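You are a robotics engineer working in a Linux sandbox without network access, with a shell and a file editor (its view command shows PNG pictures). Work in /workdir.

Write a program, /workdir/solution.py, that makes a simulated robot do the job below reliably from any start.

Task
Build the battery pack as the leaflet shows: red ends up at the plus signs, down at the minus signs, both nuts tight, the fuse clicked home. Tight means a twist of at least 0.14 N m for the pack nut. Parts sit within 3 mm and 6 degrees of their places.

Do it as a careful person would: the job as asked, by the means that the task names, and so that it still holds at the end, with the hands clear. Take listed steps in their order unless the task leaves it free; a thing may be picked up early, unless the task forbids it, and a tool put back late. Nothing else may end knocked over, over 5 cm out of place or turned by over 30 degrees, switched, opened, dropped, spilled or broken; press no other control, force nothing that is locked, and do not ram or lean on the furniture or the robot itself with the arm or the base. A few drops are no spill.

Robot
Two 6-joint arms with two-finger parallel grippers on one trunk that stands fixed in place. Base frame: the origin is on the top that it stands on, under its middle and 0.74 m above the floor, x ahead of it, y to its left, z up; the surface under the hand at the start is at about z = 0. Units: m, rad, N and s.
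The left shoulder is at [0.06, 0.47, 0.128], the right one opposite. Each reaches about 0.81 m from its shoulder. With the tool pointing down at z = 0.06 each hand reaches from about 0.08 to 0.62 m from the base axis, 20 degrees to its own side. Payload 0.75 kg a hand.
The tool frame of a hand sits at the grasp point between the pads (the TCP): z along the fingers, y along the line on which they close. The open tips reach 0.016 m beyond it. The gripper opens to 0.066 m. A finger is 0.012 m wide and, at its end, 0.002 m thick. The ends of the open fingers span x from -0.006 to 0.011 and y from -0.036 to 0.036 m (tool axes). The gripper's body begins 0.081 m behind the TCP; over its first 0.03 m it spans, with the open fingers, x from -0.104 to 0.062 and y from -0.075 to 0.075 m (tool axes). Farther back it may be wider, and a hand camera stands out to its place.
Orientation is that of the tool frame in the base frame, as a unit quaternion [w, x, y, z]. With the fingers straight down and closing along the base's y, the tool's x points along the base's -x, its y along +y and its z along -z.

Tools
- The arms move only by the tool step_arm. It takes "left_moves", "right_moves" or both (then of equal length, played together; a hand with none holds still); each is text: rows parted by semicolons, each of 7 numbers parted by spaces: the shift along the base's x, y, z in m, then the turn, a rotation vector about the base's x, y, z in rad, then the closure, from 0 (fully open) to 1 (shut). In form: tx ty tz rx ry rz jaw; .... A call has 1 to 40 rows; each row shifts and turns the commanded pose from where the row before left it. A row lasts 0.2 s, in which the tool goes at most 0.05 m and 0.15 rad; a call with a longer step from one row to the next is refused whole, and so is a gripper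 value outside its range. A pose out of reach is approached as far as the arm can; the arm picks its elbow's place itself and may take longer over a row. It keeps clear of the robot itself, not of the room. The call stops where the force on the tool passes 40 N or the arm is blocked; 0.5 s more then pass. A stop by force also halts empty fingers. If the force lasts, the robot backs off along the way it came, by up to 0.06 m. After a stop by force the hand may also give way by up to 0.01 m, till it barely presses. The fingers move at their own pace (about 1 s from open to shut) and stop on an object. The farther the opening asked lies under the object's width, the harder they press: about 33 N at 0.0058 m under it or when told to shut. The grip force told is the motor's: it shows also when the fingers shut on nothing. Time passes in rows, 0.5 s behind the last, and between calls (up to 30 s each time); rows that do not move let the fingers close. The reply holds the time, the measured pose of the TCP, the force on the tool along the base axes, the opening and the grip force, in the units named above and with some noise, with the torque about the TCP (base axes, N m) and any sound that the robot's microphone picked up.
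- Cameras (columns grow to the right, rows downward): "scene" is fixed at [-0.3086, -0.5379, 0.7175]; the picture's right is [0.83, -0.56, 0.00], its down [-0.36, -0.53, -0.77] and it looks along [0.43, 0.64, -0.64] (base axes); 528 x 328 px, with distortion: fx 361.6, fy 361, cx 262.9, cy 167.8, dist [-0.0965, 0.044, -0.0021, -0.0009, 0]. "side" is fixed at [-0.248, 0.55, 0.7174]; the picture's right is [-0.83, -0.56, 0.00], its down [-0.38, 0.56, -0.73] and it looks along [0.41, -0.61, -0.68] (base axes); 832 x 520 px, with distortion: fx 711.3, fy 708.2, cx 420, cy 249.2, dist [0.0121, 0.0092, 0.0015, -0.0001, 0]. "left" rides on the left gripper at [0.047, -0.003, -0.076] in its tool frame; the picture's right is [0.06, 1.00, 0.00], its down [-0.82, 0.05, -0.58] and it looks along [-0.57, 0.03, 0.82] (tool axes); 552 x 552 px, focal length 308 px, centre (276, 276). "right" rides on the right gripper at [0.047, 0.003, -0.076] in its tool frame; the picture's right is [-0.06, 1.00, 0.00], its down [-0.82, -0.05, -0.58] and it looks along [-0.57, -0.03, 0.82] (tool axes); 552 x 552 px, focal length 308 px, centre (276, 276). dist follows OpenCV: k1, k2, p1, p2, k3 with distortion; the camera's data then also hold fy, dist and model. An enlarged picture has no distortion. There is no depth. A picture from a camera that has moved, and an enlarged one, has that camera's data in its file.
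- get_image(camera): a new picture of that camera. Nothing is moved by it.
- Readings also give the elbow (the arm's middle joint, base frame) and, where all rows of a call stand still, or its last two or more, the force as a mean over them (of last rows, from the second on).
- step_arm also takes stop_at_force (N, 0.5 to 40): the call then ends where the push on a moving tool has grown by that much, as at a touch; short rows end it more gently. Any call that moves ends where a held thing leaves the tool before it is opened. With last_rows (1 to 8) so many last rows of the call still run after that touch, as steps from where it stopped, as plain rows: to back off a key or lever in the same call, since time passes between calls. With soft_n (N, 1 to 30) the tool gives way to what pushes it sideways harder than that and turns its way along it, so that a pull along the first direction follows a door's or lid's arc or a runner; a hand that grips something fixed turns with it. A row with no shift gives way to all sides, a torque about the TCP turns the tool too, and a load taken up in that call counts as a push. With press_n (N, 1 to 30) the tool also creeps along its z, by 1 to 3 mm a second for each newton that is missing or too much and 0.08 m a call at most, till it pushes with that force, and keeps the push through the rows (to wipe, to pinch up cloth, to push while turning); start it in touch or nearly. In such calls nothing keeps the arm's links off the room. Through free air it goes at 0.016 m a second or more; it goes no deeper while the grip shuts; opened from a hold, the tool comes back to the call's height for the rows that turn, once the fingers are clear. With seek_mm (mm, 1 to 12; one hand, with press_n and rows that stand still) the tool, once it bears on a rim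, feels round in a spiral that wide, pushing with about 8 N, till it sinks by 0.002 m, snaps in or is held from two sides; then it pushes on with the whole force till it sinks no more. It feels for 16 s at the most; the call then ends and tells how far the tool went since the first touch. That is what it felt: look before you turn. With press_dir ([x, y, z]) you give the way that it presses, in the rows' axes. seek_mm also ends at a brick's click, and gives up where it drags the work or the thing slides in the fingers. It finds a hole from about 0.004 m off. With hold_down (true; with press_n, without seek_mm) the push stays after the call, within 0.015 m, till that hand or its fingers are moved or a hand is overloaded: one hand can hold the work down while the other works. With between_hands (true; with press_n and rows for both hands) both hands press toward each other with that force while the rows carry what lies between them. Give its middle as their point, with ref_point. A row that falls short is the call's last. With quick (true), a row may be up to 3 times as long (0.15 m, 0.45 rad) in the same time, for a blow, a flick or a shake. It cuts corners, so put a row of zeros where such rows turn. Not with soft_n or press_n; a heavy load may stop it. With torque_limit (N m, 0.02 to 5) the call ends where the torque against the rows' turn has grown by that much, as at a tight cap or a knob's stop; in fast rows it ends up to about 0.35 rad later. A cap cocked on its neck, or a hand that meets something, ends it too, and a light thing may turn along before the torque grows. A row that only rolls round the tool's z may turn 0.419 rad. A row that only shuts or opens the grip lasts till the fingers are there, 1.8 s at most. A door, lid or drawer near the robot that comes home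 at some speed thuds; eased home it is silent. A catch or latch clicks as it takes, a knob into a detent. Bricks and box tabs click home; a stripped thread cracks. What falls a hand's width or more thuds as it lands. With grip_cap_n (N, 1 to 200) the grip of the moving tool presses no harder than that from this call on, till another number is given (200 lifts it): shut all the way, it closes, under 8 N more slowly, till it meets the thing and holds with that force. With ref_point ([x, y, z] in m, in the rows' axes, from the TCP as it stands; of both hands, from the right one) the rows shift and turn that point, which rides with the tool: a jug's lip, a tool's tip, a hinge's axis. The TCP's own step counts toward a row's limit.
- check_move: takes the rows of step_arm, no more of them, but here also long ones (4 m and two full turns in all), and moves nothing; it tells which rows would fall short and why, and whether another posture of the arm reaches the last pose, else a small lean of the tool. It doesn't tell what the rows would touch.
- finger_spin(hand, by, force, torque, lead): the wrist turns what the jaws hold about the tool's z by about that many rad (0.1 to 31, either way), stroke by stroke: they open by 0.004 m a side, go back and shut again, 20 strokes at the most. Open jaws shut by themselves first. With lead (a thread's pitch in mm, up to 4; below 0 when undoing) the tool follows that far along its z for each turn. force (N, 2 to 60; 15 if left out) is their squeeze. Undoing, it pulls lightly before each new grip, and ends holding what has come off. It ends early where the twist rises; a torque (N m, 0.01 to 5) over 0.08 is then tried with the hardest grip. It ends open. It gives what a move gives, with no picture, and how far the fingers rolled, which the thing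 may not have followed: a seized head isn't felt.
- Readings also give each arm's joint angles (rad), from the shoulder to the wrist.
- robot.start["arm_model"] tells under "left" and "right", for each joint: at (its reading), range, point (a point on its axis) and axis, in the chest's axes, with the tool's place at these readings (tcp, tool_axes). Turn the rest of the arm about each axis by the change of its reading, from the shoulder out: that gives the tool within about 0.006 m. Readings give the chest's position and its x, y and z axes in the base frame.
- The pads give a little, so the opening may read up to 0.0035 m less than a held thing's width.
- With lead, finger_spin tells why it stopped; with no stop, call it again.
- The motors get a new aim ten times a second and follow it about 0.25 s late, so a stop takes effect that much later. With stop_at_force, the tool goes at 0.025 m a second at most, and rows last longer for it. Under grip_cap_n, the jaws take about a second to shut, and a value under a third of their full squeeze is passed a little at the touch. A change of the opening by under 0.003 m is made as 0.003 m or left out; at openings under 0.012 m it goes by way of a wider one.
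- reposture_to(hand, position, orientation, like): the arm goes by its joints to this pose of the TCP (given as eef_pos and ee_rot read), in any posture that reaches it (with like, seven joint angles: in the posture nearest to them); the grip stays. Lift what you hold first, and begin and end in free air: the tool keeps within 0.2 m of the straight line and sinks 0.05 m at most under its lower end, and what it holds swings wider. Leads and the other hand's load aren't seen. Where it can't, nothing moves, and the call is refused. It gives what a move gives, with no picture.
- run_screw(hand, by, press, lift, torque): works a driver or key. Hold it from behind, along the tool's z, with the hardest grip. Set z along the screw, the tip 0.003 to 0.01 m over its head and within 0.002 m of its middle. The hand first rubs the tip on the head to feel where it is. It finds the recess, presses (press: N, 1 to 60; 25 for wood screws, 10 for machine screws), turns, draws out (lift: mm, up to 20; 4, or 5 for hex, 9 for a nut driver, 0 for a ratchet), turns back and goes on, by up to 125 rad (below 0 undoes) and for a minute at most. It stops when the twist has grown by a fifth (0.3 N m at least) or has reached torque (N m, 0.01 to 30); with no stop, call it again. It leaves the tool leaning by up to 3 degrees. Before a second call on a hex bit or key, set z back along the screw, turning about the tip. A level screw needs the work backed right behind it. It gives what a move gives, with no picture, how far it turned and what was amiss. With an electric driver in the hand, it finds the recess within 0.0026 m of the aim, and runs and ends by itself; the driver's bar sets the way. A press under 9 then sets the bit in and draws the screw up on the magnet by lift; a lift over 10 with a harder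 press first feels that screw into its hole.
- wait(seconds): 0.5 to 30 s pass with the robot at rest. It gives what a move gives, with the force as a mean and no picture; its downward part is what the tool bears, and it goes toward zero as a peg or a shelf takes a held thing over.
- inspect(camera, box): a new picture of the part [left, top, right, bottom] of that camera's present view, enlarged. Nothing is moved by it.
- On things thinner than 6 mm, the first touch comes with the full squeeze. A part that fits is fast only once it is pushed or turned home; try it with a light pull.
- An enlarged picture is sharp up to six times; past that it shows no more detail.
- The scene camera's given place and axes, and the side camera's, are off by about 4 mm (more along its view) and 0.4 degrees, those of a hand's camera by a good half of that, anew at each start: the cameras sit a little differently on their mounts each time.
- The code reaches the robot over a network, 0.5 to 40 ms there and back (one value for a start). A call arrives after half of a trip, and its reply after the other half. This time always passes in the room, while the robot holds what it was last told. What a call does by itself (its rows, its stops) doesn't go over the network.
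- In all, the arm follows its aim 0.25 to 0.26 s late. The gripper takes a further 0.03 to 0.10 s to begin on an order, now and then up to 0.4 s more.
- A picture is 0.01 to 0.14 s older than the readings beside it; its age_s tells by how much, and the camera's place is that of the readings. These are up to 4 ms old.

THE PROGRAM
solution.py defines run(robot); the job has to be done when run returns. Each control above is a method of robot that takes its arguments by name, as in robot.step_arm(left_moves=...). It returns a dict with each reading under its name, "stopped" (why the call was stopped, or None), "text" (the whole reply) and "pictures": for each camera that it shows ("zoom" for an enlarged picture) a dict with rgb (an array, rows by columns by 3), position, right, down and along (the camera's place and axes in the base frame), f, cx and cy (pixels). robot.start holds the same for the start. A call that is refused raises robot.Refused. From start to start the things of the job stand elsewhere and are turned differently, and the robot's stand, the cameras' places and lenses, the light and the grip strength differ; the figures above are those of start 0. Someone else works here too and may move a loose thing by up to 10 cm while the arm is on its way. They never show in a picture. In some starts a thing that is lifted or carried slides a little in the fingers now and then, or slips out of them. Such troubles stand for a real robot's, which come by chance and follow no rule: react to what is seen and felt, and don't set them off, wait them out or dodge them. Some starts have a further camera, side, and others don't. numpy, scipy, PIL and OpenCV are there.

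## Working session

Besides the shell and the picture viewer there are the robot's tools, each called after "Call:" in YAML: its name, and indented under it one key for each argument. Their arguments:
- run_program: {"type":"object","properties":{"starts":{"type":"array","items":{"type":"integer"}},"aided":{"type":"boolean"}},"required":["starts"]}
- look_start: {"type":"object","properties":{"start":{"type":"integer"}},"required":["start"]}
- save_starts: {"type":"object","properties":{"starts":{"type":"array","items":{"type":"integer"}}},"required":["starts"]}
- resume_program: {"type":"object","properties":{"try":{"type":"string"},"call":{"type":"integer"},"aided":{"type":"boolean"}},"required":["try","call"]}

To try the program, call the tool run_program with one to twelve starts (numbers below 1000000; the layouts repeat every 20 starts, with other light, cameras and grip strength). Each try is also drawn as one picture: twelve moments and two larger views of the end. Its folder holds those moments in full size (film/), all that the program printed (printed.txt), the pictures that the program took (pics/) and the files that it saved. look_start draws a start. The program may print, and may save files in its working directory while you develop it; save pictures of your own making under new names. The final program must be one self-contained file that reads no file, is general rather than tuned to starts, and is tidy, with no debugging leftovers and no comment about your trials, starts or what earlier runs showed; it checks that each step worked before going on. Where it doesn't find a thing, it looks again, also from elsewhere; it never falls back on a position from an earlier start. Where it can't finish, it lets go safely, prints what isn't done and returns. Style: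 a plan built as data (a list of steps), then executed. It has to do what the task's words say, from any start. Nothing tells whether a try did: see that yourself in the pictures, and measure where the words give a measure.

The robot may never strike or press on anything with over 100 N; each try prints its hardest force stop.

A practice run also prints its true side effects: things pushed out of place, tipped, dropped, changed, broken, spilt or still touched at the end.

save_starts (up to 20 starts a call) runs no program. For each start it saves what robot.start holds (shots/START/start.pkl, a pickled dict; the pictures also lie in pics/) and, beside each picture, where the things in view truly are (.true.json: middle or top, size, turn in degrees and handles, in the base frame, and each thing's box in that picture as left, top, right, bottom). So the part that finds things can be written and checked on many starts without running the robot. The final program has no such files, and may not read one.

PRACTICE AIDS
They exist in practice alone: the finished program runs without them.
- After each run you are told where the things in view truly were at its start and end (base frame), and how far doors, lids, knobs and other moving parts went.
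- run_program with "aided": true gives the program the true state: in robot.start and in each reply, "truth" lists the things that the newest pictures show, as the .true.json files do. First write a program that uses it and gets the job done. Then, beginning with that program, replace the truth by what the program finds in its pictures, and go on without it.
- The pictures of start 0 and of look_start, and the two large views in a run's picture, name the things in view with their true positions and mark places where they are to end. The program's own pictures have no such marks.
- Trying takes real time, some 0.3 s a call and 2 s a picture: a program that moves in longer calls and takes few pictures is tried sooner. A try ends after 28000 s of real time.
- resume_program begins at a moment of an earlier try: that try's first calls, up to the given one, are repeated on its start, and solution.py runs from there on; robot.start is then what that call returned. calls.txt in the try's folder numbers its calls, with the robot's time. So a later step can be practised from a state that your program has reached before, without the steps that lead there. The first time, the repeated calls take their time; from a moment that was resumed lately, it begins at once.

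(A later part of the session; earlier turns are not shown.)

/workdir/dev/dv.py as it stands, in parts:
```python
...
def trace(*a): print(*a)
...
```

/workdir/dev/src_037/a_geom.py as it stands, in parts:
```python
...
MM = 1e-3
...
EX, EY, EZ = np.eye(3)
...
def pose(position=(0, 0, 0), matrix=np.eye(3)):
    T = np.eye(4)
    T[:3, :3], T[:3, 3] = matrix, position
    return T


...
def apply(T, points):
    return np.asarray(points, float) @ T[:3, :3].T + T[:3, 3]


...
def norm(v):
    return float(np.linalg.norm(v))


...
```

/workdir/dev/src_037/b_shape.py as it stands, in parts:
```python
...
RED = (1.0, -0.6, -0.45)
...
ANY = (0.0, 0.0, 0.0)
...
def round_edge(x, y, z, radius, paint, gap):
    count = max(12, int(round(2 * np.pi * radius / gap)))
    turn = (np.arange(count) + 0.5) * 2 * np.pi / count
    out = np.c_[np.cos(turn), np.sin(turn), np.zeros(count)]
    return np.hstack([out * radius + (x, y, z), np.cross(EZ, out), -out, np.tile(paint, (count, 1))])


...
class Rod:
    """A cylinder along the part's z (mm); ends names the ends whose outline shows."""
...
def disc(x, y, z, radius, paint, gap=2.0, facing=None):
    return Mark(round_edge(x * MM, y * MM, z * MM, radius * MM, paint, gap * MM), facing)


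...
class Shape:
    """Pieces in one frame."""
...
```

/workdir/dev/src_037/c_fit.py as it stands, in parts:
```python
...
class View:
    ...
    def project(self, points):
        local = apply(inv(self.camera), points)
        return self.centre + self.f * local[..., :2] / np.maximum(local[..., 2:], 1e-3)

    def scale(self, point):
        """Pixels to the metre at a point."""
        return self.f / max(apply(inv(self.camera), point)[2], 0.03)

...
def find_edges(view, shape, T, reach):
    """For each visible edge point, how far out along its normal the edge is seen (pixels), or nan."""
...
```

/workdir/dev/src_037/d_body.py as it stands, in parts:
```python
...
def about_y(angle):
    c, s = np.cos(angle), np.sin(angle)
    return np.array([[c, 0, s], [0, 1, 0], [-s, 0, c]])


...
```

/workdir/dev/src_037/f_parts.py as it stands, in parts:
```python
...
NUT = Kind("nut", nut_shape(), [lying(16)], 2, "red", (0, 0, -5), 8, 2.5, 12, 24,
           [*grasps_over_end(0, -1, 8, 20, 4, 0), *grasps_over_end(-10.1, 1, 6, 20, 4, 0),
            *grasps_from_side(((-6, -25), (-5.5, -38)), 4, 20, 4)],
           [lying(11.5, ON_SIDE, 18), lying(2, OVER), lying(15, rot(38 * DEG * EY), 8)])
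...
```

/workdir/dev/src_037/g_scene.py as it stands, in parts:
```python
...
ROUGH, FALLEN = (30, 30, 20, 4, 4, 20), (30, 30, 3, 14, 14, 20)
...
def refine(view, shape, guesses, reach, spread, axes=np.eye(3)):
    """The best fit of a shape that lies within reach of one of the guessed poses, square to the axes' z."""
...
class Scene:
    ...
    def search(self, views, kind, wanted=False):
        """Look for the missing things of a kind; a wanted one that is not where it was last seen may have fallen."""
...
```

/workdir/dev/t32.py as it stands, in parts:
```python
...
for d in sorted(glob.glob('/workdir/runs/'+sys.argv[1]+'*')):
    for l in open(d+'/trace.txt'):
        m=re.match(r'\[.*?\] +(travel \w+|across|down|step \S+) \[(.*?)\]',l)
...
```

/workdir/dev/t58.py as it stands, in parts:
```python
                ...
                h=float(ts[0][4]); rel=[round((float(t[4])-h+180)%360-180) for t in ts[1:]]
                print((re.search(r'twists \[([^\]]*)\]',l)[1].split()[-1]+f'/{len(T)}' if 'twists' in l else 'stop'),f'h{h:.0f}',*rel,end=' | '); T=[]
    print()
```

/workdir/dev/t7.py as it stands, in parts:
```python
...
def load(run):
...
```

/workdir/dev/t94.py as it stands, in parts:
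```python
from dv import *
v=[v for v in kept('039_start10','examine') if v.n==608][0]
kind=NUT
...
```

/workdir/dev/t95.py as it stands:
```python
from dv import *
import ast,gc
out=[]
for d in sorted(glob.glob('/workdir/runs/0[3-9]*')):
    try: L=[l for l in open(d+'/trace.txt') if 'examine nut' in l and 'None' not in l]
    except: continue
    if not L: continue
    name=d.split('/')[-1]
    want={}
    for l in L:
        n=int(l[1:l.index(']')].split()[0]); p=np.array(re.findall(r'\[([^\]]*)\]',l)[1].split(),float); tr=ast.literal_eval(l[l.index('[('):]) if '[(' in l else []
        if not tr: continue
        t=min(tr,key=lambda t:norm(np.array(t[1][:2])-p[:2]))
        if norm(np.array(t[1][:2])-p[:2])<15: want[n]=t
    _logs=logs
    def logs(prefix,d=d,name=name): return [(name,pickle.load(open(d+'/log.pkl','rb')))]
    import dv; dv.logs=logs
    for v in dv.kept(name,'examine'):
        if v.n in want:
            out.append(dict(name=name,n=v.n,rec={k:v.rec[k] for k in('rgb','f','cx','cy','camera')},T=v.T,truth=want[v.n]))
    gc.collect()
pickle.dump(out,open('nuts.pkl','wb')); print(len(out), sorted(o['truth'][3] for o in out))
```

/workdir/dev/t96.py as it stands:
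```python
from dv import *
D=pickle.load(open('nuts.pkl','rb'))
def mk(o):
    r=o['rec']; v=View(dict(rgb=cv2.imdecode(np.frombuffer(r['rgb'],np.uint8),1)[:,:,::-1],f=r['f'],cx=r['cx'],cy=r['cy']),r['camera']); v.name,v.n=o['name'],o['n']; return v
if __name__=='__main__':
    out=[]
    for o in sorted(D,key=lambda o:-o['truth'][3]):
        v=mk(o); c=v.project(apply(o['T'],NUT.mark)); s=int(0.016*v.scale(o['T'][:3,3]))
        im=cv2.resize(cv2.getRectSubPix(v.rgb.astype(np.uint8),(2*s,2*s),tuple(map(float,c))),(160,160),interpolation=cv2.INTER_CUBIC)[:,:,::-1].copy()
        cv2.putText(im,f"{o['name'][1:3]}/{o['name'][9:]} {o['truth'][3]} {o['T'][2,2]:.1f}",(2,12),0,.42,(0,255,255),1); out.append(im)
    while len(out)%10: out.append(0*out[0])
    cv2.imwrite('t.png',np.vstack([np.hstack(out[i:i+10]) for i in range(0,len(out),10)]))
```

View /workdir/dev/t.png

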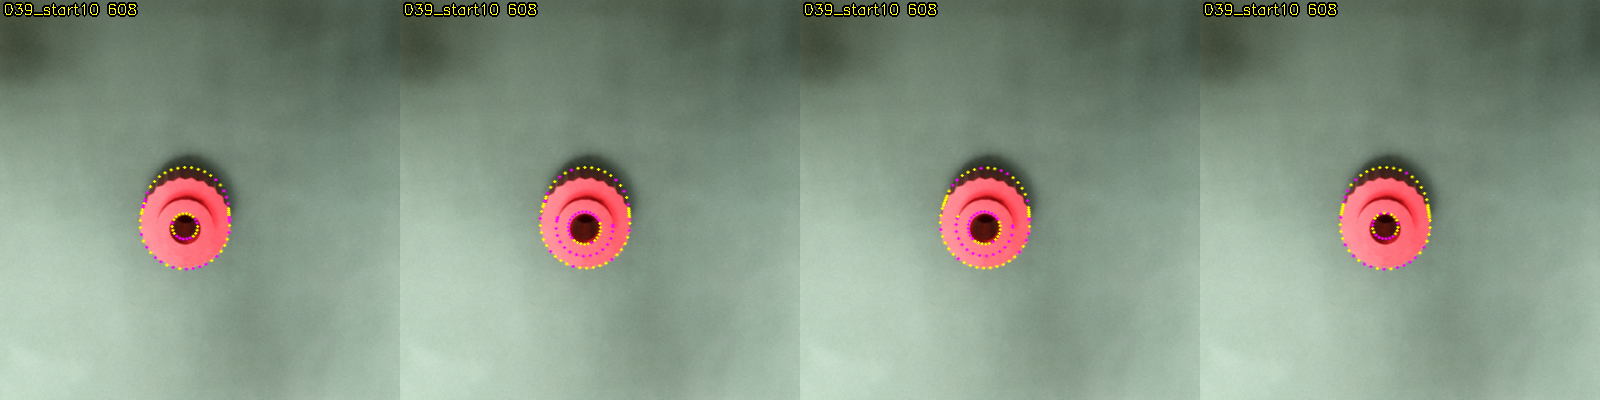

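```bash
cd /workdir/dev; sed -i "s#    if not L: continue#    if not L or not glob.glob(d+'/log.pkl'): continue#" t95.py; python t95.py; python t96.py
```

```text
Traceback (most recent call last):
  File "/workdir/dev/t95.py", line 18, in <module>
    for v in dv.kept(name,'examine'):
             ~~~~~~~^^^^^^^^^^^^^^^^
  File "/workdir/dev/dv.py", line 18, in kept
    V.name,V.n,V.label,V.T,V.rec,V.truth=name,v['n'],v['label'],v['items'][0][0] if v['items'] else None,v,L['calls'][v['n']-1]['reply'].get('truth')
                                                                                                           ~~~~~~~~~~^^^^^^^^^^
IndexError: list index out of range
Traceback (most recent call last):
  File "/workdir/dev/t96.py", line 2, in <module>
    D=pickle.load(open('nuts.pkl','rb'))
                  ~~~~^^^^^^^^^^^^^^^^^
FileNotFoundError: [Errno 2] No such file or directory: 'nuts.pkl'
```

View /workdir/dev/t.png

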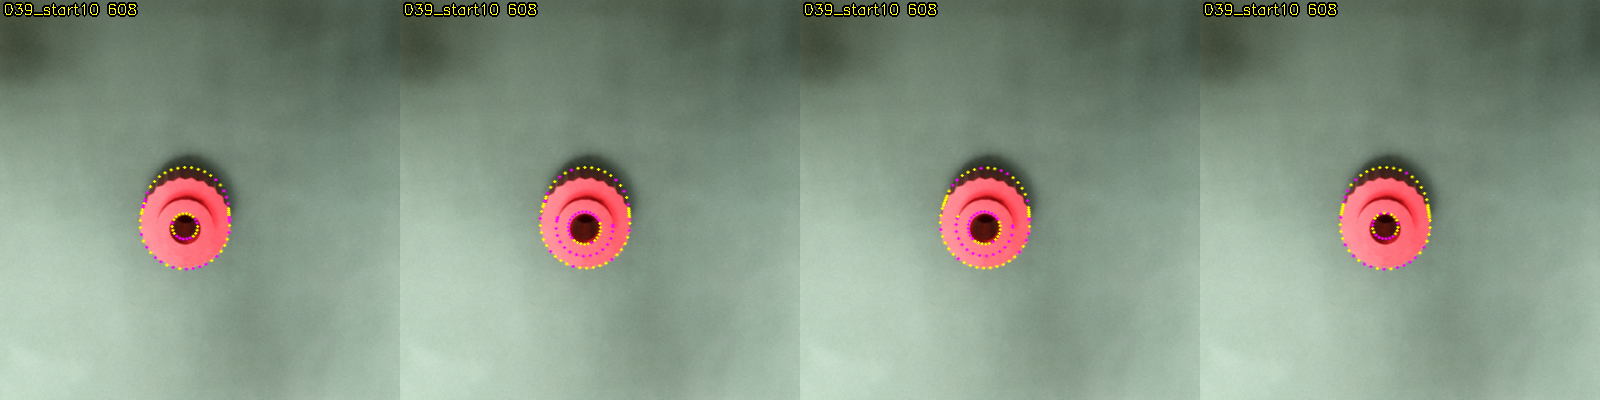

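```bash
cd /workdir/dev; cat > t95.py <<'EOF'
from dv import *
import ast,gc
out=[]
for d in sorted(glob.glob('/workdir/runs/0[3-9]*')):
    if not glob.glob(d+'/log.pkl') or not glob.glob(d+'/trace.txt'): continue
    L=[l for l in open(d+'/trace.txt') if 'examine nut' in l and 'None' not in l]
    name=d.split('/')[-1]; want={}
    for l in L:
        n=int(l[1:l.index(']')].split()[0]); p=np.array(re.findall(r'\[([^\]]*)\]',l)[1].split(),float); tr=ast.literal_eval(l[l.index('[('):]) if '[(' in l else []
        if not tr: continue
        t=min(tr,key=lambda t:norm(np.array(t[1][:2])-p[:2]))
        if norm(np.array(t[1][:2])-p[:2])<15: want[n]=t
    if name=='039_start10': want[608]=('nut',[130,-122,7],0,180)
    if not want: continue
    for v in pickle.load(open(d+'/log.pkl','rb'))['views']:
        if v['label']=='examine' and v['n'] in want:
            out.append(dict(name=name,n=v['n'],rec={k:v[k] for k in('rgb','f','cx','cy','camera')},T=v['items'][0][0],truth=want[v['n']]))
    gc.collect()
pickle.dump(out,open('nuts.pkl','wb')); print(len(out), sorted(o['truth'][3] for o in out))
EOF
python t95.py && python t96.py && echo done
```

```text
47 [0, 0, 0, 0, 0, 0, 0, 0, 0, 0, 0, 0, 0, 0, 0, 0, 0, 0, 0, 0, 0, 0, 0, 0, 0, 0, 9, 27, 41, 90, 90, 90, 90, 90, 90, 90, 90, 90, 90, 162, 162, 162, 169, 180, 180, 180, 180]
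done
```

View /workdir/dev/t.png

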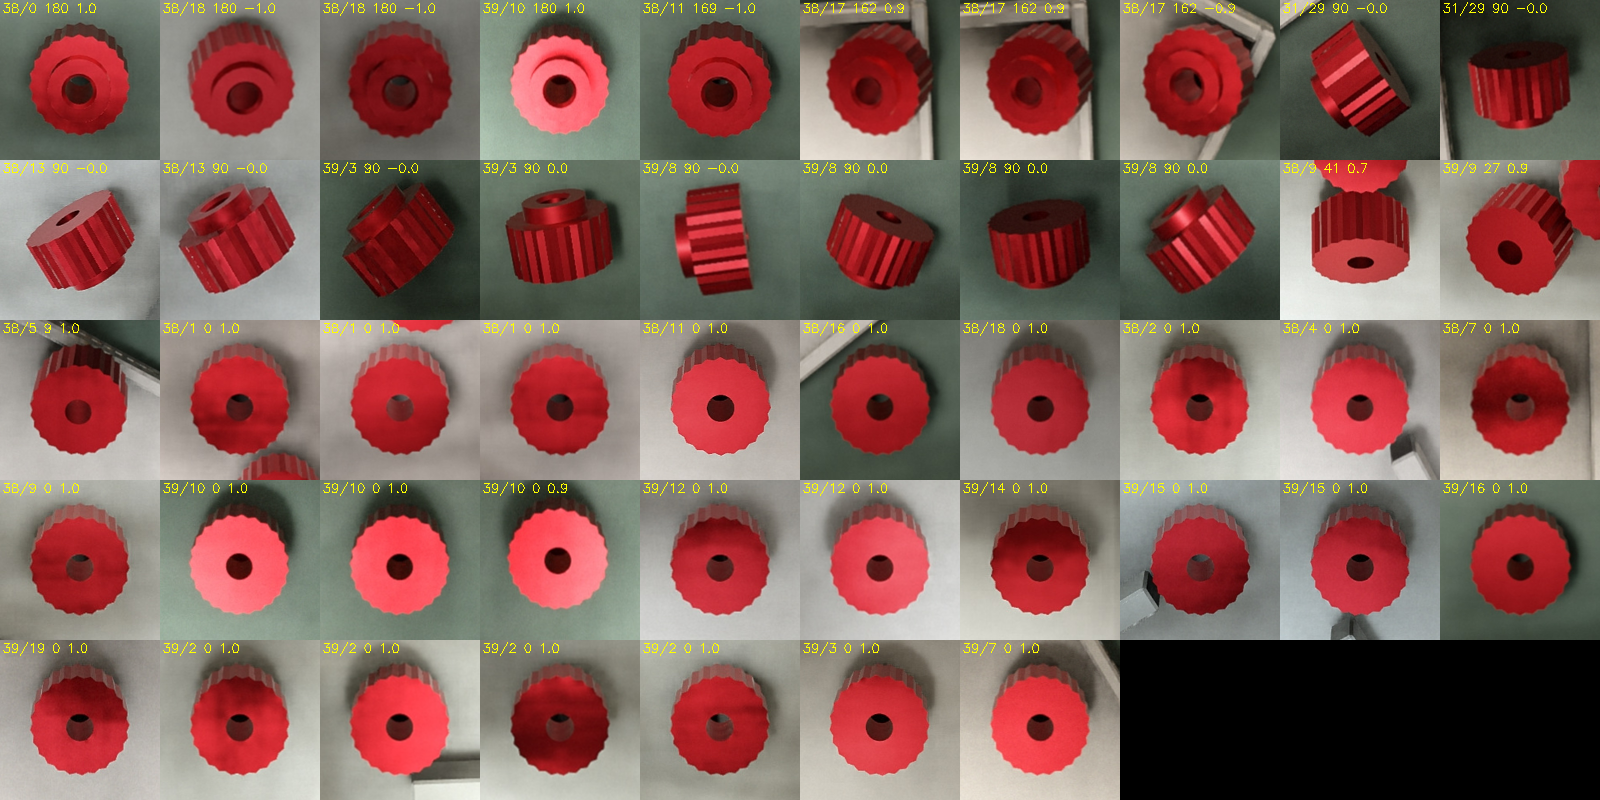

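```bash
cd /workdir/dev; cat > t97.py <<'EOF'
from t96 import *
import dv
class NearRim(Mark):
    def edges(self, eye):
        rows = super().edges(eye)
        return rows[np.sum((rows[:, :3] - eye) * rows[:, 6:9], axis=1) > 0.1 * norm(eye)]
def make(rc=6.0,zc=-12.9,rb=3.7,ri=2.76,zi=-11.9,ends=(0,),gap=0.7,inner=True,outer=True):
    P=(-1,0.3,0.3)
    bores=[disc(0,0,0,2.76,P,0.8)]+[disc(0,0,zc,rb,P,0.8)]*outer+[disc(0,0,zi,ri,P,0.8,-EZ)]*inner
    return Shape(Rod(0,0,(-10.1,0),9.62,RED,gap=1.5),Rod(0,0,(zc+0.05,-10.1),5.9,ANY,ends,1.5 if ends==() else 2.5),*bores,NearRim(round_edge(0,0,zc*MM,rc*MM,(1,0,0),gap*MM),-EZ,0.7))
def both(v,S,T):
    if T[2,2]<0: T=T@pose(NUT.mark,about_y(np.pi))@pose(-NUT.mark)
    F=T@pose(NUT.mark,about_y(np.pi))@pose(-NUT.mark)
    return refine(v,S,[T],0.003,FALLEN),refine(v,S,[F],0.003,FALLEN)
if __name__=='__main__':
    S=eval(sys.argv[1]); items=[]; R=[]
    for o in sorted(D,key=lambda o:-o['truth'][3]):
        if 45<o['truth'][3]<135: continue
        v=mk(o); a,b=both(v,S,o['T']); R.append((o['truth'][3],a.evidence,b.evidence,b.merit))
        if o['truth'][3]>90: items.append((v,[(S,b.pose)]))
    R=np.array(R); f=R[:,0]>90
    print('flipped: ratio',(R[f,2]/R[f,1]).round(2),'merit',R[f,3]); print('upright ratio max',np.sort(R[~f,2]/R[~f,1])[-6:])
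    out=[]
    for v,pairs in items:
        (S,T),=pairs; c=v.project(apply(T,NUT.mark)); s=int(0.014*v.scale(T[:3,3])); k=400/(2*s)
        im=cv2.resize(cv2.getRectSubPix(v.rgb.astype(np.uint8),(2*s,2*s),tuple(map(float,c))),(400,400),interpolation=cv2.INTER_CUBIC)[:,:,::-1].copy()
        P,px,n,ff=find_edges(v,S,T,2)
        for p,g in zip(px,ff): cv2.circle(im,tuple((((p-c)*k+199.5)*16).astype(int)),20,(0,255,255) if abs(g)<1 else (255,255,0),-1,cv2.LINE_AA,4)
        out.append(im)
    cv2.imwrite('t.png',np.vstack([np.hstack(out[:4]),np.hstack(out[4:8])]))
EOF
python t97.py "NUT.shape"; python t97.py "make(ends=())"
```

```text
flipped: ratio [0.59 1.37 1.27 0.78 1.33 0.74 0.86 1.17] merit [0.54 0.75 0.67 0.57 0.72 0.54 0.55 0.61]
upright ratio max [0.51 0.53 0.55 0.55 0.58 0.64]
flipped: ratio [0.74 1.37 0.89 0.85 1.21 0.57 0.65 1.1 ] merit [0.61 0.72 0.54 0.59 0.67 0.46 0.45 0.57]
upright ratio max [0.47 0.47 0.47 0.48 0.51 0.54]
```

View /workdir/dev/t.png

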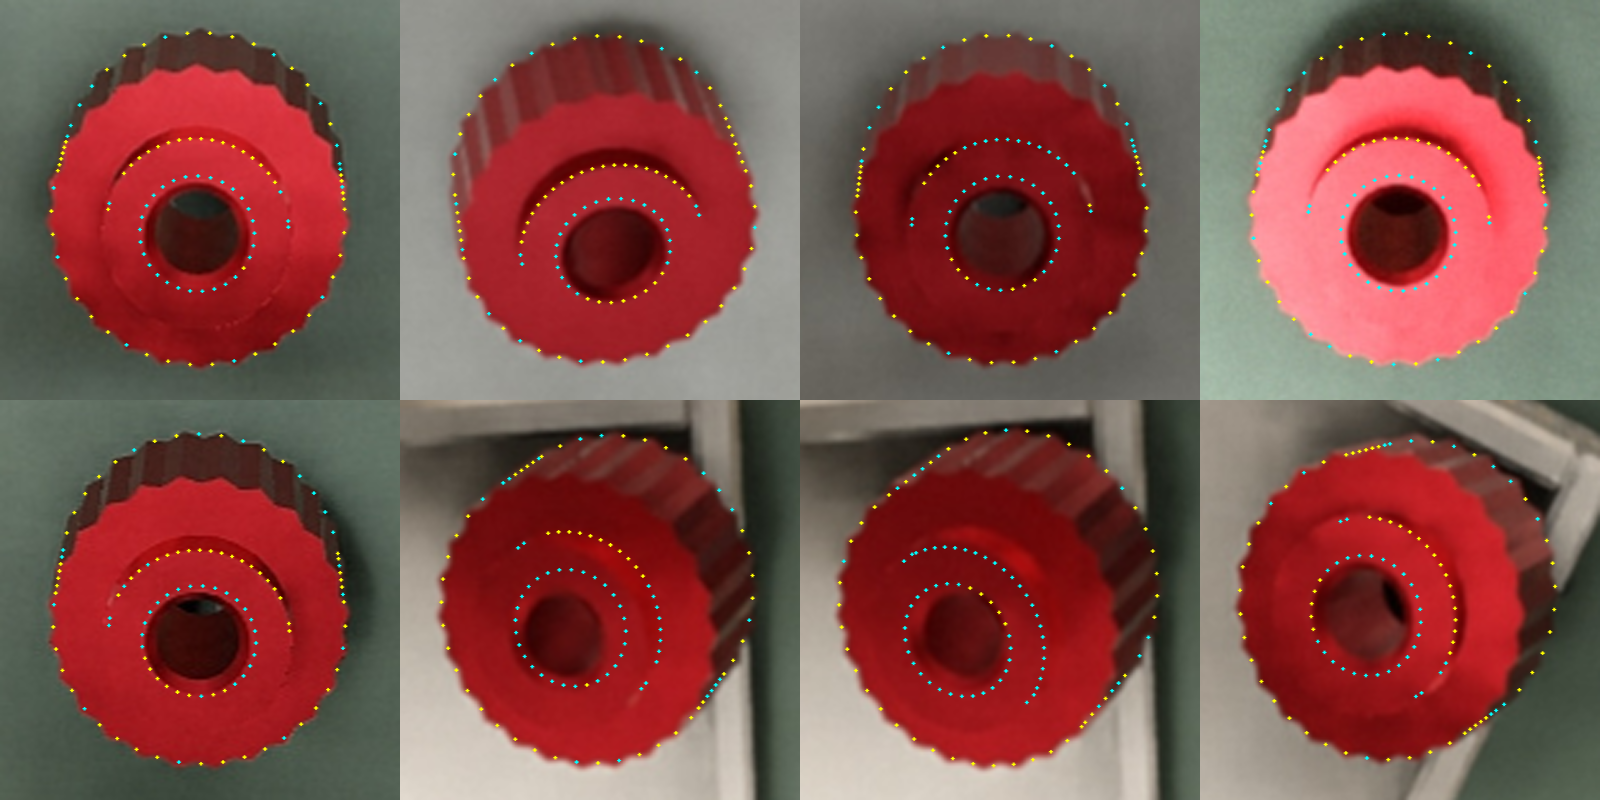

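```bash
cd /workdir/dev; for a in "rb=3.3" "rb=3.15" "rb=3.0" "rb=2.85" "rb=3.1,zc=-12.6" "rb=3.1,gap=0.45"; do echo $a; python t97.py "make(ends=(),inner=False,$a)"; done
```

```text
rb=3.3
flipped: ratio [1.07 1.91 1.38 1.52 1.77 0.76 0.89 1.6 ] merit [0.75 0.87 0.69 0.81 0.83 0.55 0.55 0.72]
upright ratio max [0.51 0.53 0.54 0.6  0.63 0.73]
rb=3.15
flipped: ratio [1.04 1.52 1.13 1.54 1.32 0.79 0.98 1.46] merit [0.75 0.78 0.62 0.82 0.71 0.57 0.58 0.68]
upright ratio max [0.53 0.54 0.56 0.58 0.77 0.85]
rb=3.0
flipped: ratio [0.9  1.37 1.12 1.35 1.24 0.75 0.94 1.29] merit [0.69 0.73 0.62 0.77 0.69 0.55 0.57 0.64]
upright ratio max [0.55 0.56 0.57 0.62 0.65 0.78]
rb=2.85
flipped: ratio [1.17 1.2  1.08 1.26 1.33 0.88 0.93 1.58] merit [0.8  0.69 0.62 0.75 0.72 0.6  0.57 0.72]
upright ratio max [0.56 0.58 0.62 0.64 0.64 0.74]
rb=3.1,zc=-12.6
flipped: ratio [0.92 1.45 1.08 1.58 1.3  0.83 0.9  1.33] merit [0.7  0.77 0.62 0.81 0.71 0.57 0.57 0.65]
upright ratio max [0.54 0.54 0.58 0.71 0.78 0.83]
rb=3.1,gap=0.45
flipped: ratio [1.03 1.74 1.11 1.69 1.51 0.91 0.99 1.52] merit [0.71 0.8  0.59 0.83 0.73 0.59 0.56 0.67]
upright ratio max [0.49 0.53 0.54 0.57 0.77 0.78]
```

```bash
cd /workdir/dev; python t97.py "make(ends=(),inner=False,rb=3.3,gap=0.5)"; python - <<'EOF'
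import glob,re,numpy as np
R={}
for f in sorted(glob.glob('/workdir/runs/03[3-9]*/trace.txt')):
    L=[l for l in open(f) if not re.search('steer| try|>>',l)]
    held=False
    for i,l in enumerate(L):
        if 'held at' in l or 'eased' in l: held=True
        if 'TROUBLE' in l: held=False
        if '  seated' in l and held:
            held=False; k=L[i-1].split('sight ')[1].split()[0]
            R.setdefault(k,[]).append((float(re.findall(r'\[([^\]]*)\]',l)[1].split()[2]),f.split('/')[-2]))
for k,v in R.items():
    v.sort(); print(k,len(v),v[:4],v[-4:],np.std([a for a,_ in v]).round(2),np.mean([a for a,_ in v]).round(2))
EOF
grep -h -B3 "ISIN filled.*False" ../runs/039_start*/trace.txt | cut -c1-150
```

```text
flipped: ratio [1.16 2.09 1.33 1.63 1.9  0.8  0.94 1.75] merit [0.77 0.88 0.65 0.82 0.83 0.55 0.55 0.73]
upright ratio max [0.49 0.5  0.5  0.57 0.63 0.73]
cell 497 [(-1.33, '036_start17'), (-1.31, '036_start9'), (-1.2, '034_start9'), (-1.19, '039_start15')] [(3.96, '036_start5'), (3.97, '038_start18'), (3.97, '039_start8'), (4.34, '038_start17')] 1.32 0.9
plate 73 [(-1.36, '036_start3'), (-1.29, '037_start203'), (-1.27, '037_start3'), (-1.09, '039_start3')] [(0.47, '038_start1'), (0.56, '034_start1'), (0.9, '035_start13'), (1.04, '035_start8')] 0.42 -0.08
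board 66 [(-1.13, '039_start8'), (-0.97, '038_start5'), (-0.8, '037_start226'), (-0.73, '034_start8')] [(0.29, '039_start15'), (0.53, '036_start3'), (0.74, '037_start222'), (0.91, '038_start11')] 0.33 -0.13
nut 92 [(-1.96, '039_start10'), (-1.55, '038_start0'), (3.78, '038_start4'), (4.32, '037_start3')] [(6.42, '033_start105'), (6.53, '037_start226'), (6.59, '039_start16'), (6.76, '033_start107')] 1.2 5.37
fuse 44 [(-0.3, '037_start208'), (-0.12, '038_start9'), (0.07, '037_start222'), (0.1, '033_start107')] [(2.01, '039_start15'), (2.15, '039_start8'), (3.17, '038_start13'), (3.27, '038_start18')] 0.76 0.93
[240   421]   sight holder 0.743 307 moved [-0.23  0.3  -0.34  0.45  0.8  -0.09] [249.9   21.93  -0.6 ]
[240   421]   sight cell 0.67 73 moved [-1.92  0.48  7.31 -0.72 -1.32 -0.  ] [252.32  33.45  48.75]
[240   421]   seated [-1.92  0.48  7.31 -0.72 -1.32 -0.  ]
[240   421] ISIN filled cell False
--
[538   871]   sight holder 0.742 299 moved [-0.29  0.98  1.28 -0.05  0.19 -0.21] [250.47  22.49   0.34]
[538   871]   sight nut 0.923 12 moved [ 4.58 -3.11 -4.85 -0.23  0.16  0.  ] [303.9    1.19  90.41]
[538   871]   seated [ 4.58 -3.11 -4.85 -0.23  0.16  0.  ]
[538   871] ISIN filled nut False
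--
[500   776]   sight holder 0.8 316 moved [ 0.34  0.07  0.1   0.   -0.11  0.04] [230.94  21.74  -0.18]
[500   776]   sight nut 0.742 46 moved [-0.65 -0.14  8.58 -0.15 -0.14  0.  ] [275.75  -3.69 103.38]
[500   776]   seated [-0.65 -0.14  8.58 -0.15 -0.14  0.  ]
[500   776] ISIN filled nut False
--
[189   338]   sight holder 0.895 375 moved [-0.06 -0.23  0.34  0.05  0.18 -0.07] [199.28  29.81   0.36]
[189   338]   sight cell 0.462 60 moved [ 0.4   4.09 17.98 -2.39  0.6   0.  ] [174.31  25.04  60.32]
[189   338]   seated [ 0.4   4.09 17.98 -2.39  0.6   0.  ]
[189   338] ISIN filled cell False
--
[503   790]   sight holder 0.815 322 moved [ 0.21  0.36  0.17  0.21 -0.27 -0.03] [221.58  11.42  -0.21]
[503   790]   sight nut 0.726 45 moved [-0.65  0.06  9.15 -0.39 -0.24  0.  ] [263.01 -18.61 104.09]
[503   790]   seated [-0.65  0.06  9.15 -0.39 -0.24  0.  ]
[503   790] ISIN filled nut False
--
[248   432]   sight holder 0.85 352 moved [ 0.67 -0.07  0.34 -0.06  0.09  0.  ] [200.29  11.64   0.1 ]
[248   432]   sight cell 0.619 52 moved [-1.14  1.03  8.37 -0.42 -1.09  0.  ] [206.69  22.05  50.46]
[248   432]   seated [-1.14  1.03  8.37 -0.42 -1.09  0.  ]
[248   432] ISIN filled cell False
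--
[652  1116]   sight holder 0.916 361 moved [-0.   -0.05  0.32  0.15 -0.19  0.06] [200.48  12.03  -0.39]
[652  1116]   sight nut 0.661 41 moved [ 0.1  -0.01  9.82 -0.29 -0.07 -0.  ] [240.53 -20.55 104.68]
[652  1116]   seated [ 0.1  -0.01  9.82 -0.29 -0.07 -0.  ]
[652  1116] ISIN filled nut False
--
[213   340]   sight holder 0.894 372 moved [ 0.55  0.71  0.48  0.04 -0.07  0.09] [191.52  12.27   0.24]
[213   340]   sight cell 0.645 69 moved [-0.83  3.31  7.22 -1.03 -0.68 -0.  ] [165.78  25.72  49.42]
[213   340]   seated [-0.83  3.31  7.22 -1.03 -0.68 -0.  ]
[213   340] ISIN filled cell False
--
[171   262]   sight holder 0.937 328 moved [-0.48 -0.67 -1.01 -0.13 -0.09 -0.  ] [189.44 -13.58  -0.06]
[171   262]   sight cell 0.688 75 moved [-1.2   3.01  7.74 -0.74 -0.68 -0.  ] [169.28   7.9   49.91]
[171   262]   seated [-1.2   3.01  7.74 -0.74 -0.68 -0.  ]
[171   262] ISIN filled cell False
```

```bash
cd /workdir; grep -v "steer\| try\|>>\|ISIN" runs/039_start2/trace.txt | sed -n '/step 8/,/step 9/p' | sed "s/\[('holder.*//" | cut -c1-200 | head -60; grep -v "steer\| try\|>>\|ISIN\|press [12]\|press 3[15]\|guide\|views differ\|sight holder" runs/039_start2/trace.txt | sed -n '/step 17/,$p' | sed "s/('holder[^)]*), //" | cut -c1-200 | head -50
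```

```text
[279   468] ==== step 8 put in a cell of the front row
[281   470]   sight holder 0.781 274 moved [ 0.08  0.52 -0.2   0.05 -0.01  0.01] [200.15  12.     0.11]
[281   470]   sight cell 0.693 61 moved [-8.31 -6.76  9.59  0.9  -2.42  0.01] [180.71  29.65  51.7 ]
[281   470]   seated [-8.31 -6.76  9.59  0.9  -2.42  0.01]
[289   480]   surveyed [(False, array([210.31,  -0.71,  58.84]), array([-0.01,  0.  , -1.  ]))] 
[291   495]   surveyed [(False, array([210.31,  -0.71,  58.84]), array([-0.01,  0.  , -1.  ]))] 
[293   500]   surveyed [(False, array([210.31,  -0.71,  58.84]), array([-0.01,  0.  , -1.  ]))] 
[295   505]   surveyed [(False, array([210.31,  -0.71,  58.84]), array([-0.01,  0.  , -1.  ]))] 
[297   509]   surveyed [(False, array([210.31,  -0.71,  58.84]), array([-0.01,  0.  , -1.  ]))] 
[299   518]   surveyed [(True, array([184.81,  29.33, 101.47]), array([ 0.14,  0.02, -0.99]))] 
[302   527]   examine cell None [184.81  29.33 101.47] [ 0.14  0.02 -0.99] 
[302   527] TROUBLE the cell is not where it was
[314   546]   surveyed [(False, array([184.81,  29.33, 101.47]), array([ 0.14,  0.02, -0.99]))] 
[317   562]   sight holder 0.75 264 moved [-2.47  0.46 -0.73 -0.02 -0.28  0.07] [200.21  11.78   0.13]
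[317   562]   sight cell 0.64 57 moved [-7.86 -6.64  9.23  1.11 -1.73 -0.  ] [181.2   29.56  51.35]
[317   562]   seated [-7.86 -6.64  9.23  1.11 -1.73 -0.  ]
[325   572]   surveyed [(True, array([177.52,   1.6 ,  59.09]), array([-0.01, -0.15, -0.99]))] 
[328   590]   examine cell None [177.52   1.6   59.09] [-0.01 -0.15 -0.99] 
[328   590] TROUBLE the cell is not where it was
[340   608]   surveyed [(False, array([177.52,   1.6 ,  59.09]), array([-0.01, -0.15, -0.99]))] 
[343   625]   sight holder 0.844 340 moved [-2.14 -0.12 -0.69 -0.08 -0.18  0.14] [200.43  11.37  -0.01]
[343   625]   sight cell 0.873 48 moved [-5.27 -0.75  9.3   1.26 -5.01 -0.02] [183.99  35.12  51.23]
[343   625]   seated [-5.27 -0.75  9.3   1.26 -5.01 -0.02]
[351   635]   surveyed [(False, array([177.52,   1.6 ,  59.09]), array([-0.01, -0.15, -0.99]))] 
[353   651]   surveyed [(False, array([177.52,   1.6 ,  59.09]), array([-0.01, -0.15, -0.99]))] 
[355   656]   surveyed [(False, array([177.52,   1.6 ,  59.09]), array([-0.01, -0.15, -0.99]))] 
[357   661]   surveyed [(False, array([177.52,   1.6 ,  59.09]), array([-0.01, -0.15, -0.99]))] 
[359   665]   surveyed [(False, array([177.52,   1.6 ,  59.09]), array([-0.01, -0.15, -0.99]))] 
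[361   674]   surveyed [(False, array([177.52,   1.6 ,  59.09]), array([-0.01, -0.15, -0.99]))] 
[364   687]   surveyed [(False, array([177.52,   1.6 ,  59.09]), array([-0.01, -0.15, -0.99]))] 
[367   697]   surveyed [(False, array([177.52,   1.6 ,  59.09]), array([-0.01, -0.15, -0.99]))] 
[370   708]   surveyed [(False, array([177.52,   1.6 ,  59.09]), array([-0.01, -0.15, -0.99]))] 
[372   712]   surveyed [(False, array([177.52,   1.6 ,  59.09]), array([-0.01, -0.15, -0.99]))] 
[374   717]   surveyed [(False, array([177.52,   1.6 ,  59.09]), array([-0.01, -0.15, -0.99]))] 
[376   722]   surveyed [(False, array([177.52,   1.6 ,  59.09]), array([-0.01, -0.15, -0.99]))] 
[378   728]   surveyed [(True, array([-125.69,  139.36,    9.75]), array([-0.27, -0.96, -0.  ]))] 
[380   732]   examine cell 0.641 [-127.19  138.55    7.78] [-0.27 -0.96  0.  ] 
[380   732] pick cell left [-127.19  138.55    7.78] yaw 74.406
[382   736]   sight cell 0.75 99 moved [ 0.62  0.25  0.4  -0.89  0.25 -0.13] [-126.58  138.8     8.18]
[386   742]   closed on cell left 0.017 [-0.53  0.18  0.87 -0.08  0.3   0.23]
[387   743] hand over [225.55  27.78 150.73] [ 0.21 -0.45 -0.87] [ 70.81   5.74 103.04  -4.74  41.62   8.36] [ 48.1   13.27 103.79  69.95  57.99 -14.98]
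[388   748] TROUBLE a move was stopped: stopped in row 15 (left hand): the force on the tool passed its limit at 58 N (the readings are from after the stop) (hand on the robot's body); the commanded p
[399   766]   surveyed [(True, array([ 91.07, 178.77, 290.57]), array([1., 0., 0.]))] 
[399   766] hand over [225.79  28.67 151.95] [ 0.21 -0.45 -0.87] [ 70.73   5.53 103.07  -4.67  41.79   8.22] [ 48.1   13.27 103.79  69.95  57.99  30.02]
[402   780]   sight cell 0.882 112 moved [0.21 0.66 0.66 0.82 0.42 0.06] [235.62   9.27 153.14]
[406   786]   closed on cell right 0.017 [ 0.47  0.87 -0.75  0.37 -0.03  0.51]
[411   798]   in hand cell 0.935 87 off [ 0.29 -0.34  1.07  0.53 -0.16 -0.01] 0.017
[412   798]   sight holder 0.761 229 moved [-3.16 -0.38 -1.41  0.05  0.03  0.04] [199.43  10.99  -0.61]
[414   800]   in hand cell 0.86 80 off [ 0.11  0.18  0.06 -0.39  0.32  0.01] 0.017
[415   800]   sight holder 0.764 175 moved [-0.07  0.05  0.28 -0.1  -0.    0.11] [199.35  11.04  -0.33]
[415   800]   views differ [-0.12  0.11  0.24 -0.1  -0.    0.11]
[420   807]   over [ 0.11  0.01 -0.66  0.01 -0.13  0.07]
[422   810]   entered [-0.39 -0.98 -0.81 -0.24 -0.08  0.02]
[423   811]   down 0.003 [-0.2  -0.74 -0.82 -0.18  0.13 -0.09]
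[424   811]   in hand cell 0.885 54 off [-0.05 -0.19 -0.3   0.4  -0.45 -0.01] 0.017
[424   811]   held at [ 0.13 -0.07  3.73 -0.02 -0.59  0.08]
[428   815]   sight holder 0.716 179 moved [ 0.   -0.02  0.18  0.01 -0.04 -0.02] [199.36  11.02  -0.15]
[428   815]   sight cell 0.755 77 moved [ 0.21 -0.1   0.28  0.13  0.18 -0.  ] [188.51  35.46  42.08]
[428   815]   seated [ 0.21 -0.1   0.28  0.13  0.18 -0.  ]
[431   823]   sight holder 0.749 275 moved [ 1.05  0.39  0.26 -0.03 -0.03  0.1 ] [200.4   11.41   0.12]
[1087  1765] ==== step 17 push in the fuse
[1090  1772]   sight fuse 0.318 21 moved [ 7.21  2.2  -3.49  0.05 -0.44 -0.63] [215.13  19.58  99.94]
[1090  1772] pick fuse right [ 114.49 -241.4    23.8 ] yaw -90.484
[1093  1778]   sight fuse 0.985 65 moved [-0.45  0.23 -1.54 -0.71  0.31 -0.8 ] [ 114.04 -241.17   22.26]
[1097  1783]   closed on fuse right 0.004 [-0.59  0.13  0.65  0.42 -0.08 -0.16]
[1099  1787] FORCED SLIP fuse [ 160.53 -110.37  100.  ]
[1101  1789] TROUBLE the fuse slipped out of the fingers
[1113  1805]   surveyed [(True, array([ 168.29, -144.78,   11.89]), array([-0.04, -0.99,  0.09]))] [('e fuse', [171, -136, 14], 93.0, 180)]
[1115  1810]   examine fuse 0.826 [ 169.13 -137.75    2.37] [-0. -0. -1.] [('e fuse', [171, -136, 14], 93.0, 180)]
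[1115  1810] TROUBLE no fuse can be picked up
[1128  1829]   surveyed [(True, array([ 170.35, -137.49,   21.04]), array([ 0., -0.,  1.]))] [('e fuse', [171, -136, 14], 93.0, 180)]
[1130  1835]   examine fuse 0.832 [ 168.87 -137.75   15.92] [ 0. -0.  1.] [('e fuse', [171, -136, 14], 93.0, 180)]
[1130  1835] pick fuse right [ 168.87 -137.75   15.92] yaw -87.595
[1132  1840]   sight fuse 0.985 65 moved [-0.47 -0.12 -1.22 -0.89 -0.52 -0.59] [ 168.4  -137.86   14.7 ]
[1136  1845]   closed on fuse right 0.004 [ 0.14  0.39  0.66  0.7  -0.05 -0.18]
[1140  1856]   in hand fuse 1.0 26 off [ 0.06 -0.1  -1.1   0.06  0.85 -0.26] 0.004
[1143  1858]   in hand fuse 0.964 27 off [ 0.09  0.06 -0.37 -0.09  0.77  0.01] 0.004
[1156  1872]   over [-0.2  -0.85  0.22 -0.24  0.22  0.09]
[1157  1873]   entered [0.2  0.31 0.77 0.24 0.11 0.07]
[1157  1873] [('e fuse', [209, 20, 105], -57.0, 178)]
[1164  1884]    press 39 None F [2.6, 4.0, 30.9] w 0.004 tip [-5.16 -6.39 93.43] lean [-0.01 -1.38] lag [ 0.15  2.85  1.38  0.2   0.4  -0.16]
[1165  1885]    press 43 stopped in row 3 (right hand): the force on the tool passed its limit at 40 N (the readings are from after the stop); the commanded pose is now the measured one F [0.5, 0.7, 1
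[1166  1886]    eased F [-0.7, -2.7, 1.3] w 0.004 tip [-5.75 -5.89 93.91] lean [-0.05 -1.35] lag [ 0.02 -0.85 -0.16  0.05  0.06 -0.04]
[1169  1890]   in hand fuse 0.833 20 off [-0.64 -0.07  2.    0.05 -0.17 -0.07] 0.004
[1172  1892]   in hand fuse 0.962 25 off [ 0.54  0.03 -2.19 -0.07  0.67 -0.08] 0.004
[1185  1906]   over [-0.69  0.05 -0.44 -0.2  -0.5   0.01]
[1186  1907]   entered [-0.06  0.2  -0.98  0.25 -0.79  0.22]
[1186  1907] [('e fuse', [209, 18, 107], -57.0, 179)]
[1193  1918]    press 39 None F [-0.1, -0.1, 27.7] w 0.004 tip [-6.04 -6.12 93.61] lean [-0.54 -2.16] lag [0.07 2.5  1.49 0.03 0.1  0.03]
[1194  1919]    press 43 None F [2.3, 8.3, 35.9] w 0.004 tip [-6.06 -5.99 93.52] lean [-0.55 -2.19] lag [0.06 2.93 1.77 0.05 0.06 0.02]
[1195  1920]    press 47 stopped in row 3 (right hand): the force on the tool passed its limit at 40 N (the readings are from after the stop); the commanded pose is now the measured one F [0.5, 0.1, 0
[1196  1921]    eased F [-1.8, -4.2, 3.6] w 0.004 tip [-6.39 -6.04 94.  ] lean [-0.52 -2.1 ] lag [ 0.05 -0.98  0.02 -0.07  0.01 -0.03]
[1199  1930]   in hand fuse 0.964 27 off [ 0.24  0.01  0.3  -0.03 -0.55  0.13] 0.004
[1202  1932]   in hand fuse 0.964 27 off [-0.03  0.02 -0.05  0.23  0.1   0.01] 0.004
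[1209  1940]   over [-0.37  0.05 -0.07 -0.06  0.09 -0.  ]
[1210  1941]   entered [-0.18 -0.22 -2.57  0.13  0.08 -0.04]
[1210  1941] [('e fuse', [206, 19, 109], 123.0, 180)]
[1217  1951]    press 39 None F [-0.1, 1.8, 25.0] w 0.004 tip [-0.66 -4.43 92.41] lean [-0.29 -0.57] lag [-0.05  2.7   0.85 -0.01  0.69 -0.  ]
[1218  1953]    press 43 None F [2.2, 7.7, 35.2] w 0.004 tip [-0.75 -4.39 92.32] lean [-0.25 -0.6 ] lag [-0.07  3.14  1.14 -0.    0.69 -0.09]
[1219  1954]    press 47 stopped in row 3 (right hand): the force on the tool passed its limit at 40 N (the readings are from after the stop); the commanded pose is now the measured one F [-1.0, 0.9, 
[1220  1955]    eased F [0.0, -2.0, 3.7] w 0.004 tip [-1.07 -4.32 92.6 ] lean [-0.22 -0.61] lag [-0.   -0.99  0.05 -0.06  0.03 -0.  ]
[1223  1964]   in hand fuse 0.833 20 off [-0.64 -0.04  1.15 -0.06 -0.19 -0.11] 0.004
[1226  1966]   in hand fuse 0.792 19 off [ 0.1   0.07 -1.16 -0.09  0.49  0.05] 0.004
[1234  1975]   over [-0.04  0.02  0.23 -0.45 -0.33  0.01]
[1235  1976]   entered [-0.25  0.17  0.71  0.1  -0.53  0.28]
[1235  1976] [('e fuse', [209, 18, 106], -57.0, 179)]
[1242  1986]    press 39 None F [3.8, 11.3, 34.9] w 0.004 tip [-5.68 -7.21 92.34] lean [-0.07 -1.25] lag [ 0.15  2.67  1.41  0.13  0.57 -0.15]
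[1243  1988]    press 43 None F [3.5, 6.8, 36.3] w 0.004 tip [-5.63 -6.87 92.41] lean [-0.08 -1.26] lag [ 0.12  3.15  1.65  0.19  0.55 -0.19]
[1244  1989]    press 47 stopped in row 4 (right hand): the force on the tool passed its limit at 40 N (the readings are from after the stop); the commanded pose is now the measured one F [-0.5, 0.5, 
[1245  1991]    eased F [1.9, 5.9, 12.9] w 0.004 tip [-5.78 -7.04 92.72] lean [-0.05 -1.18] lag [ 0.01 -1.02  0.07  0.09  0.05  0.  ]
```

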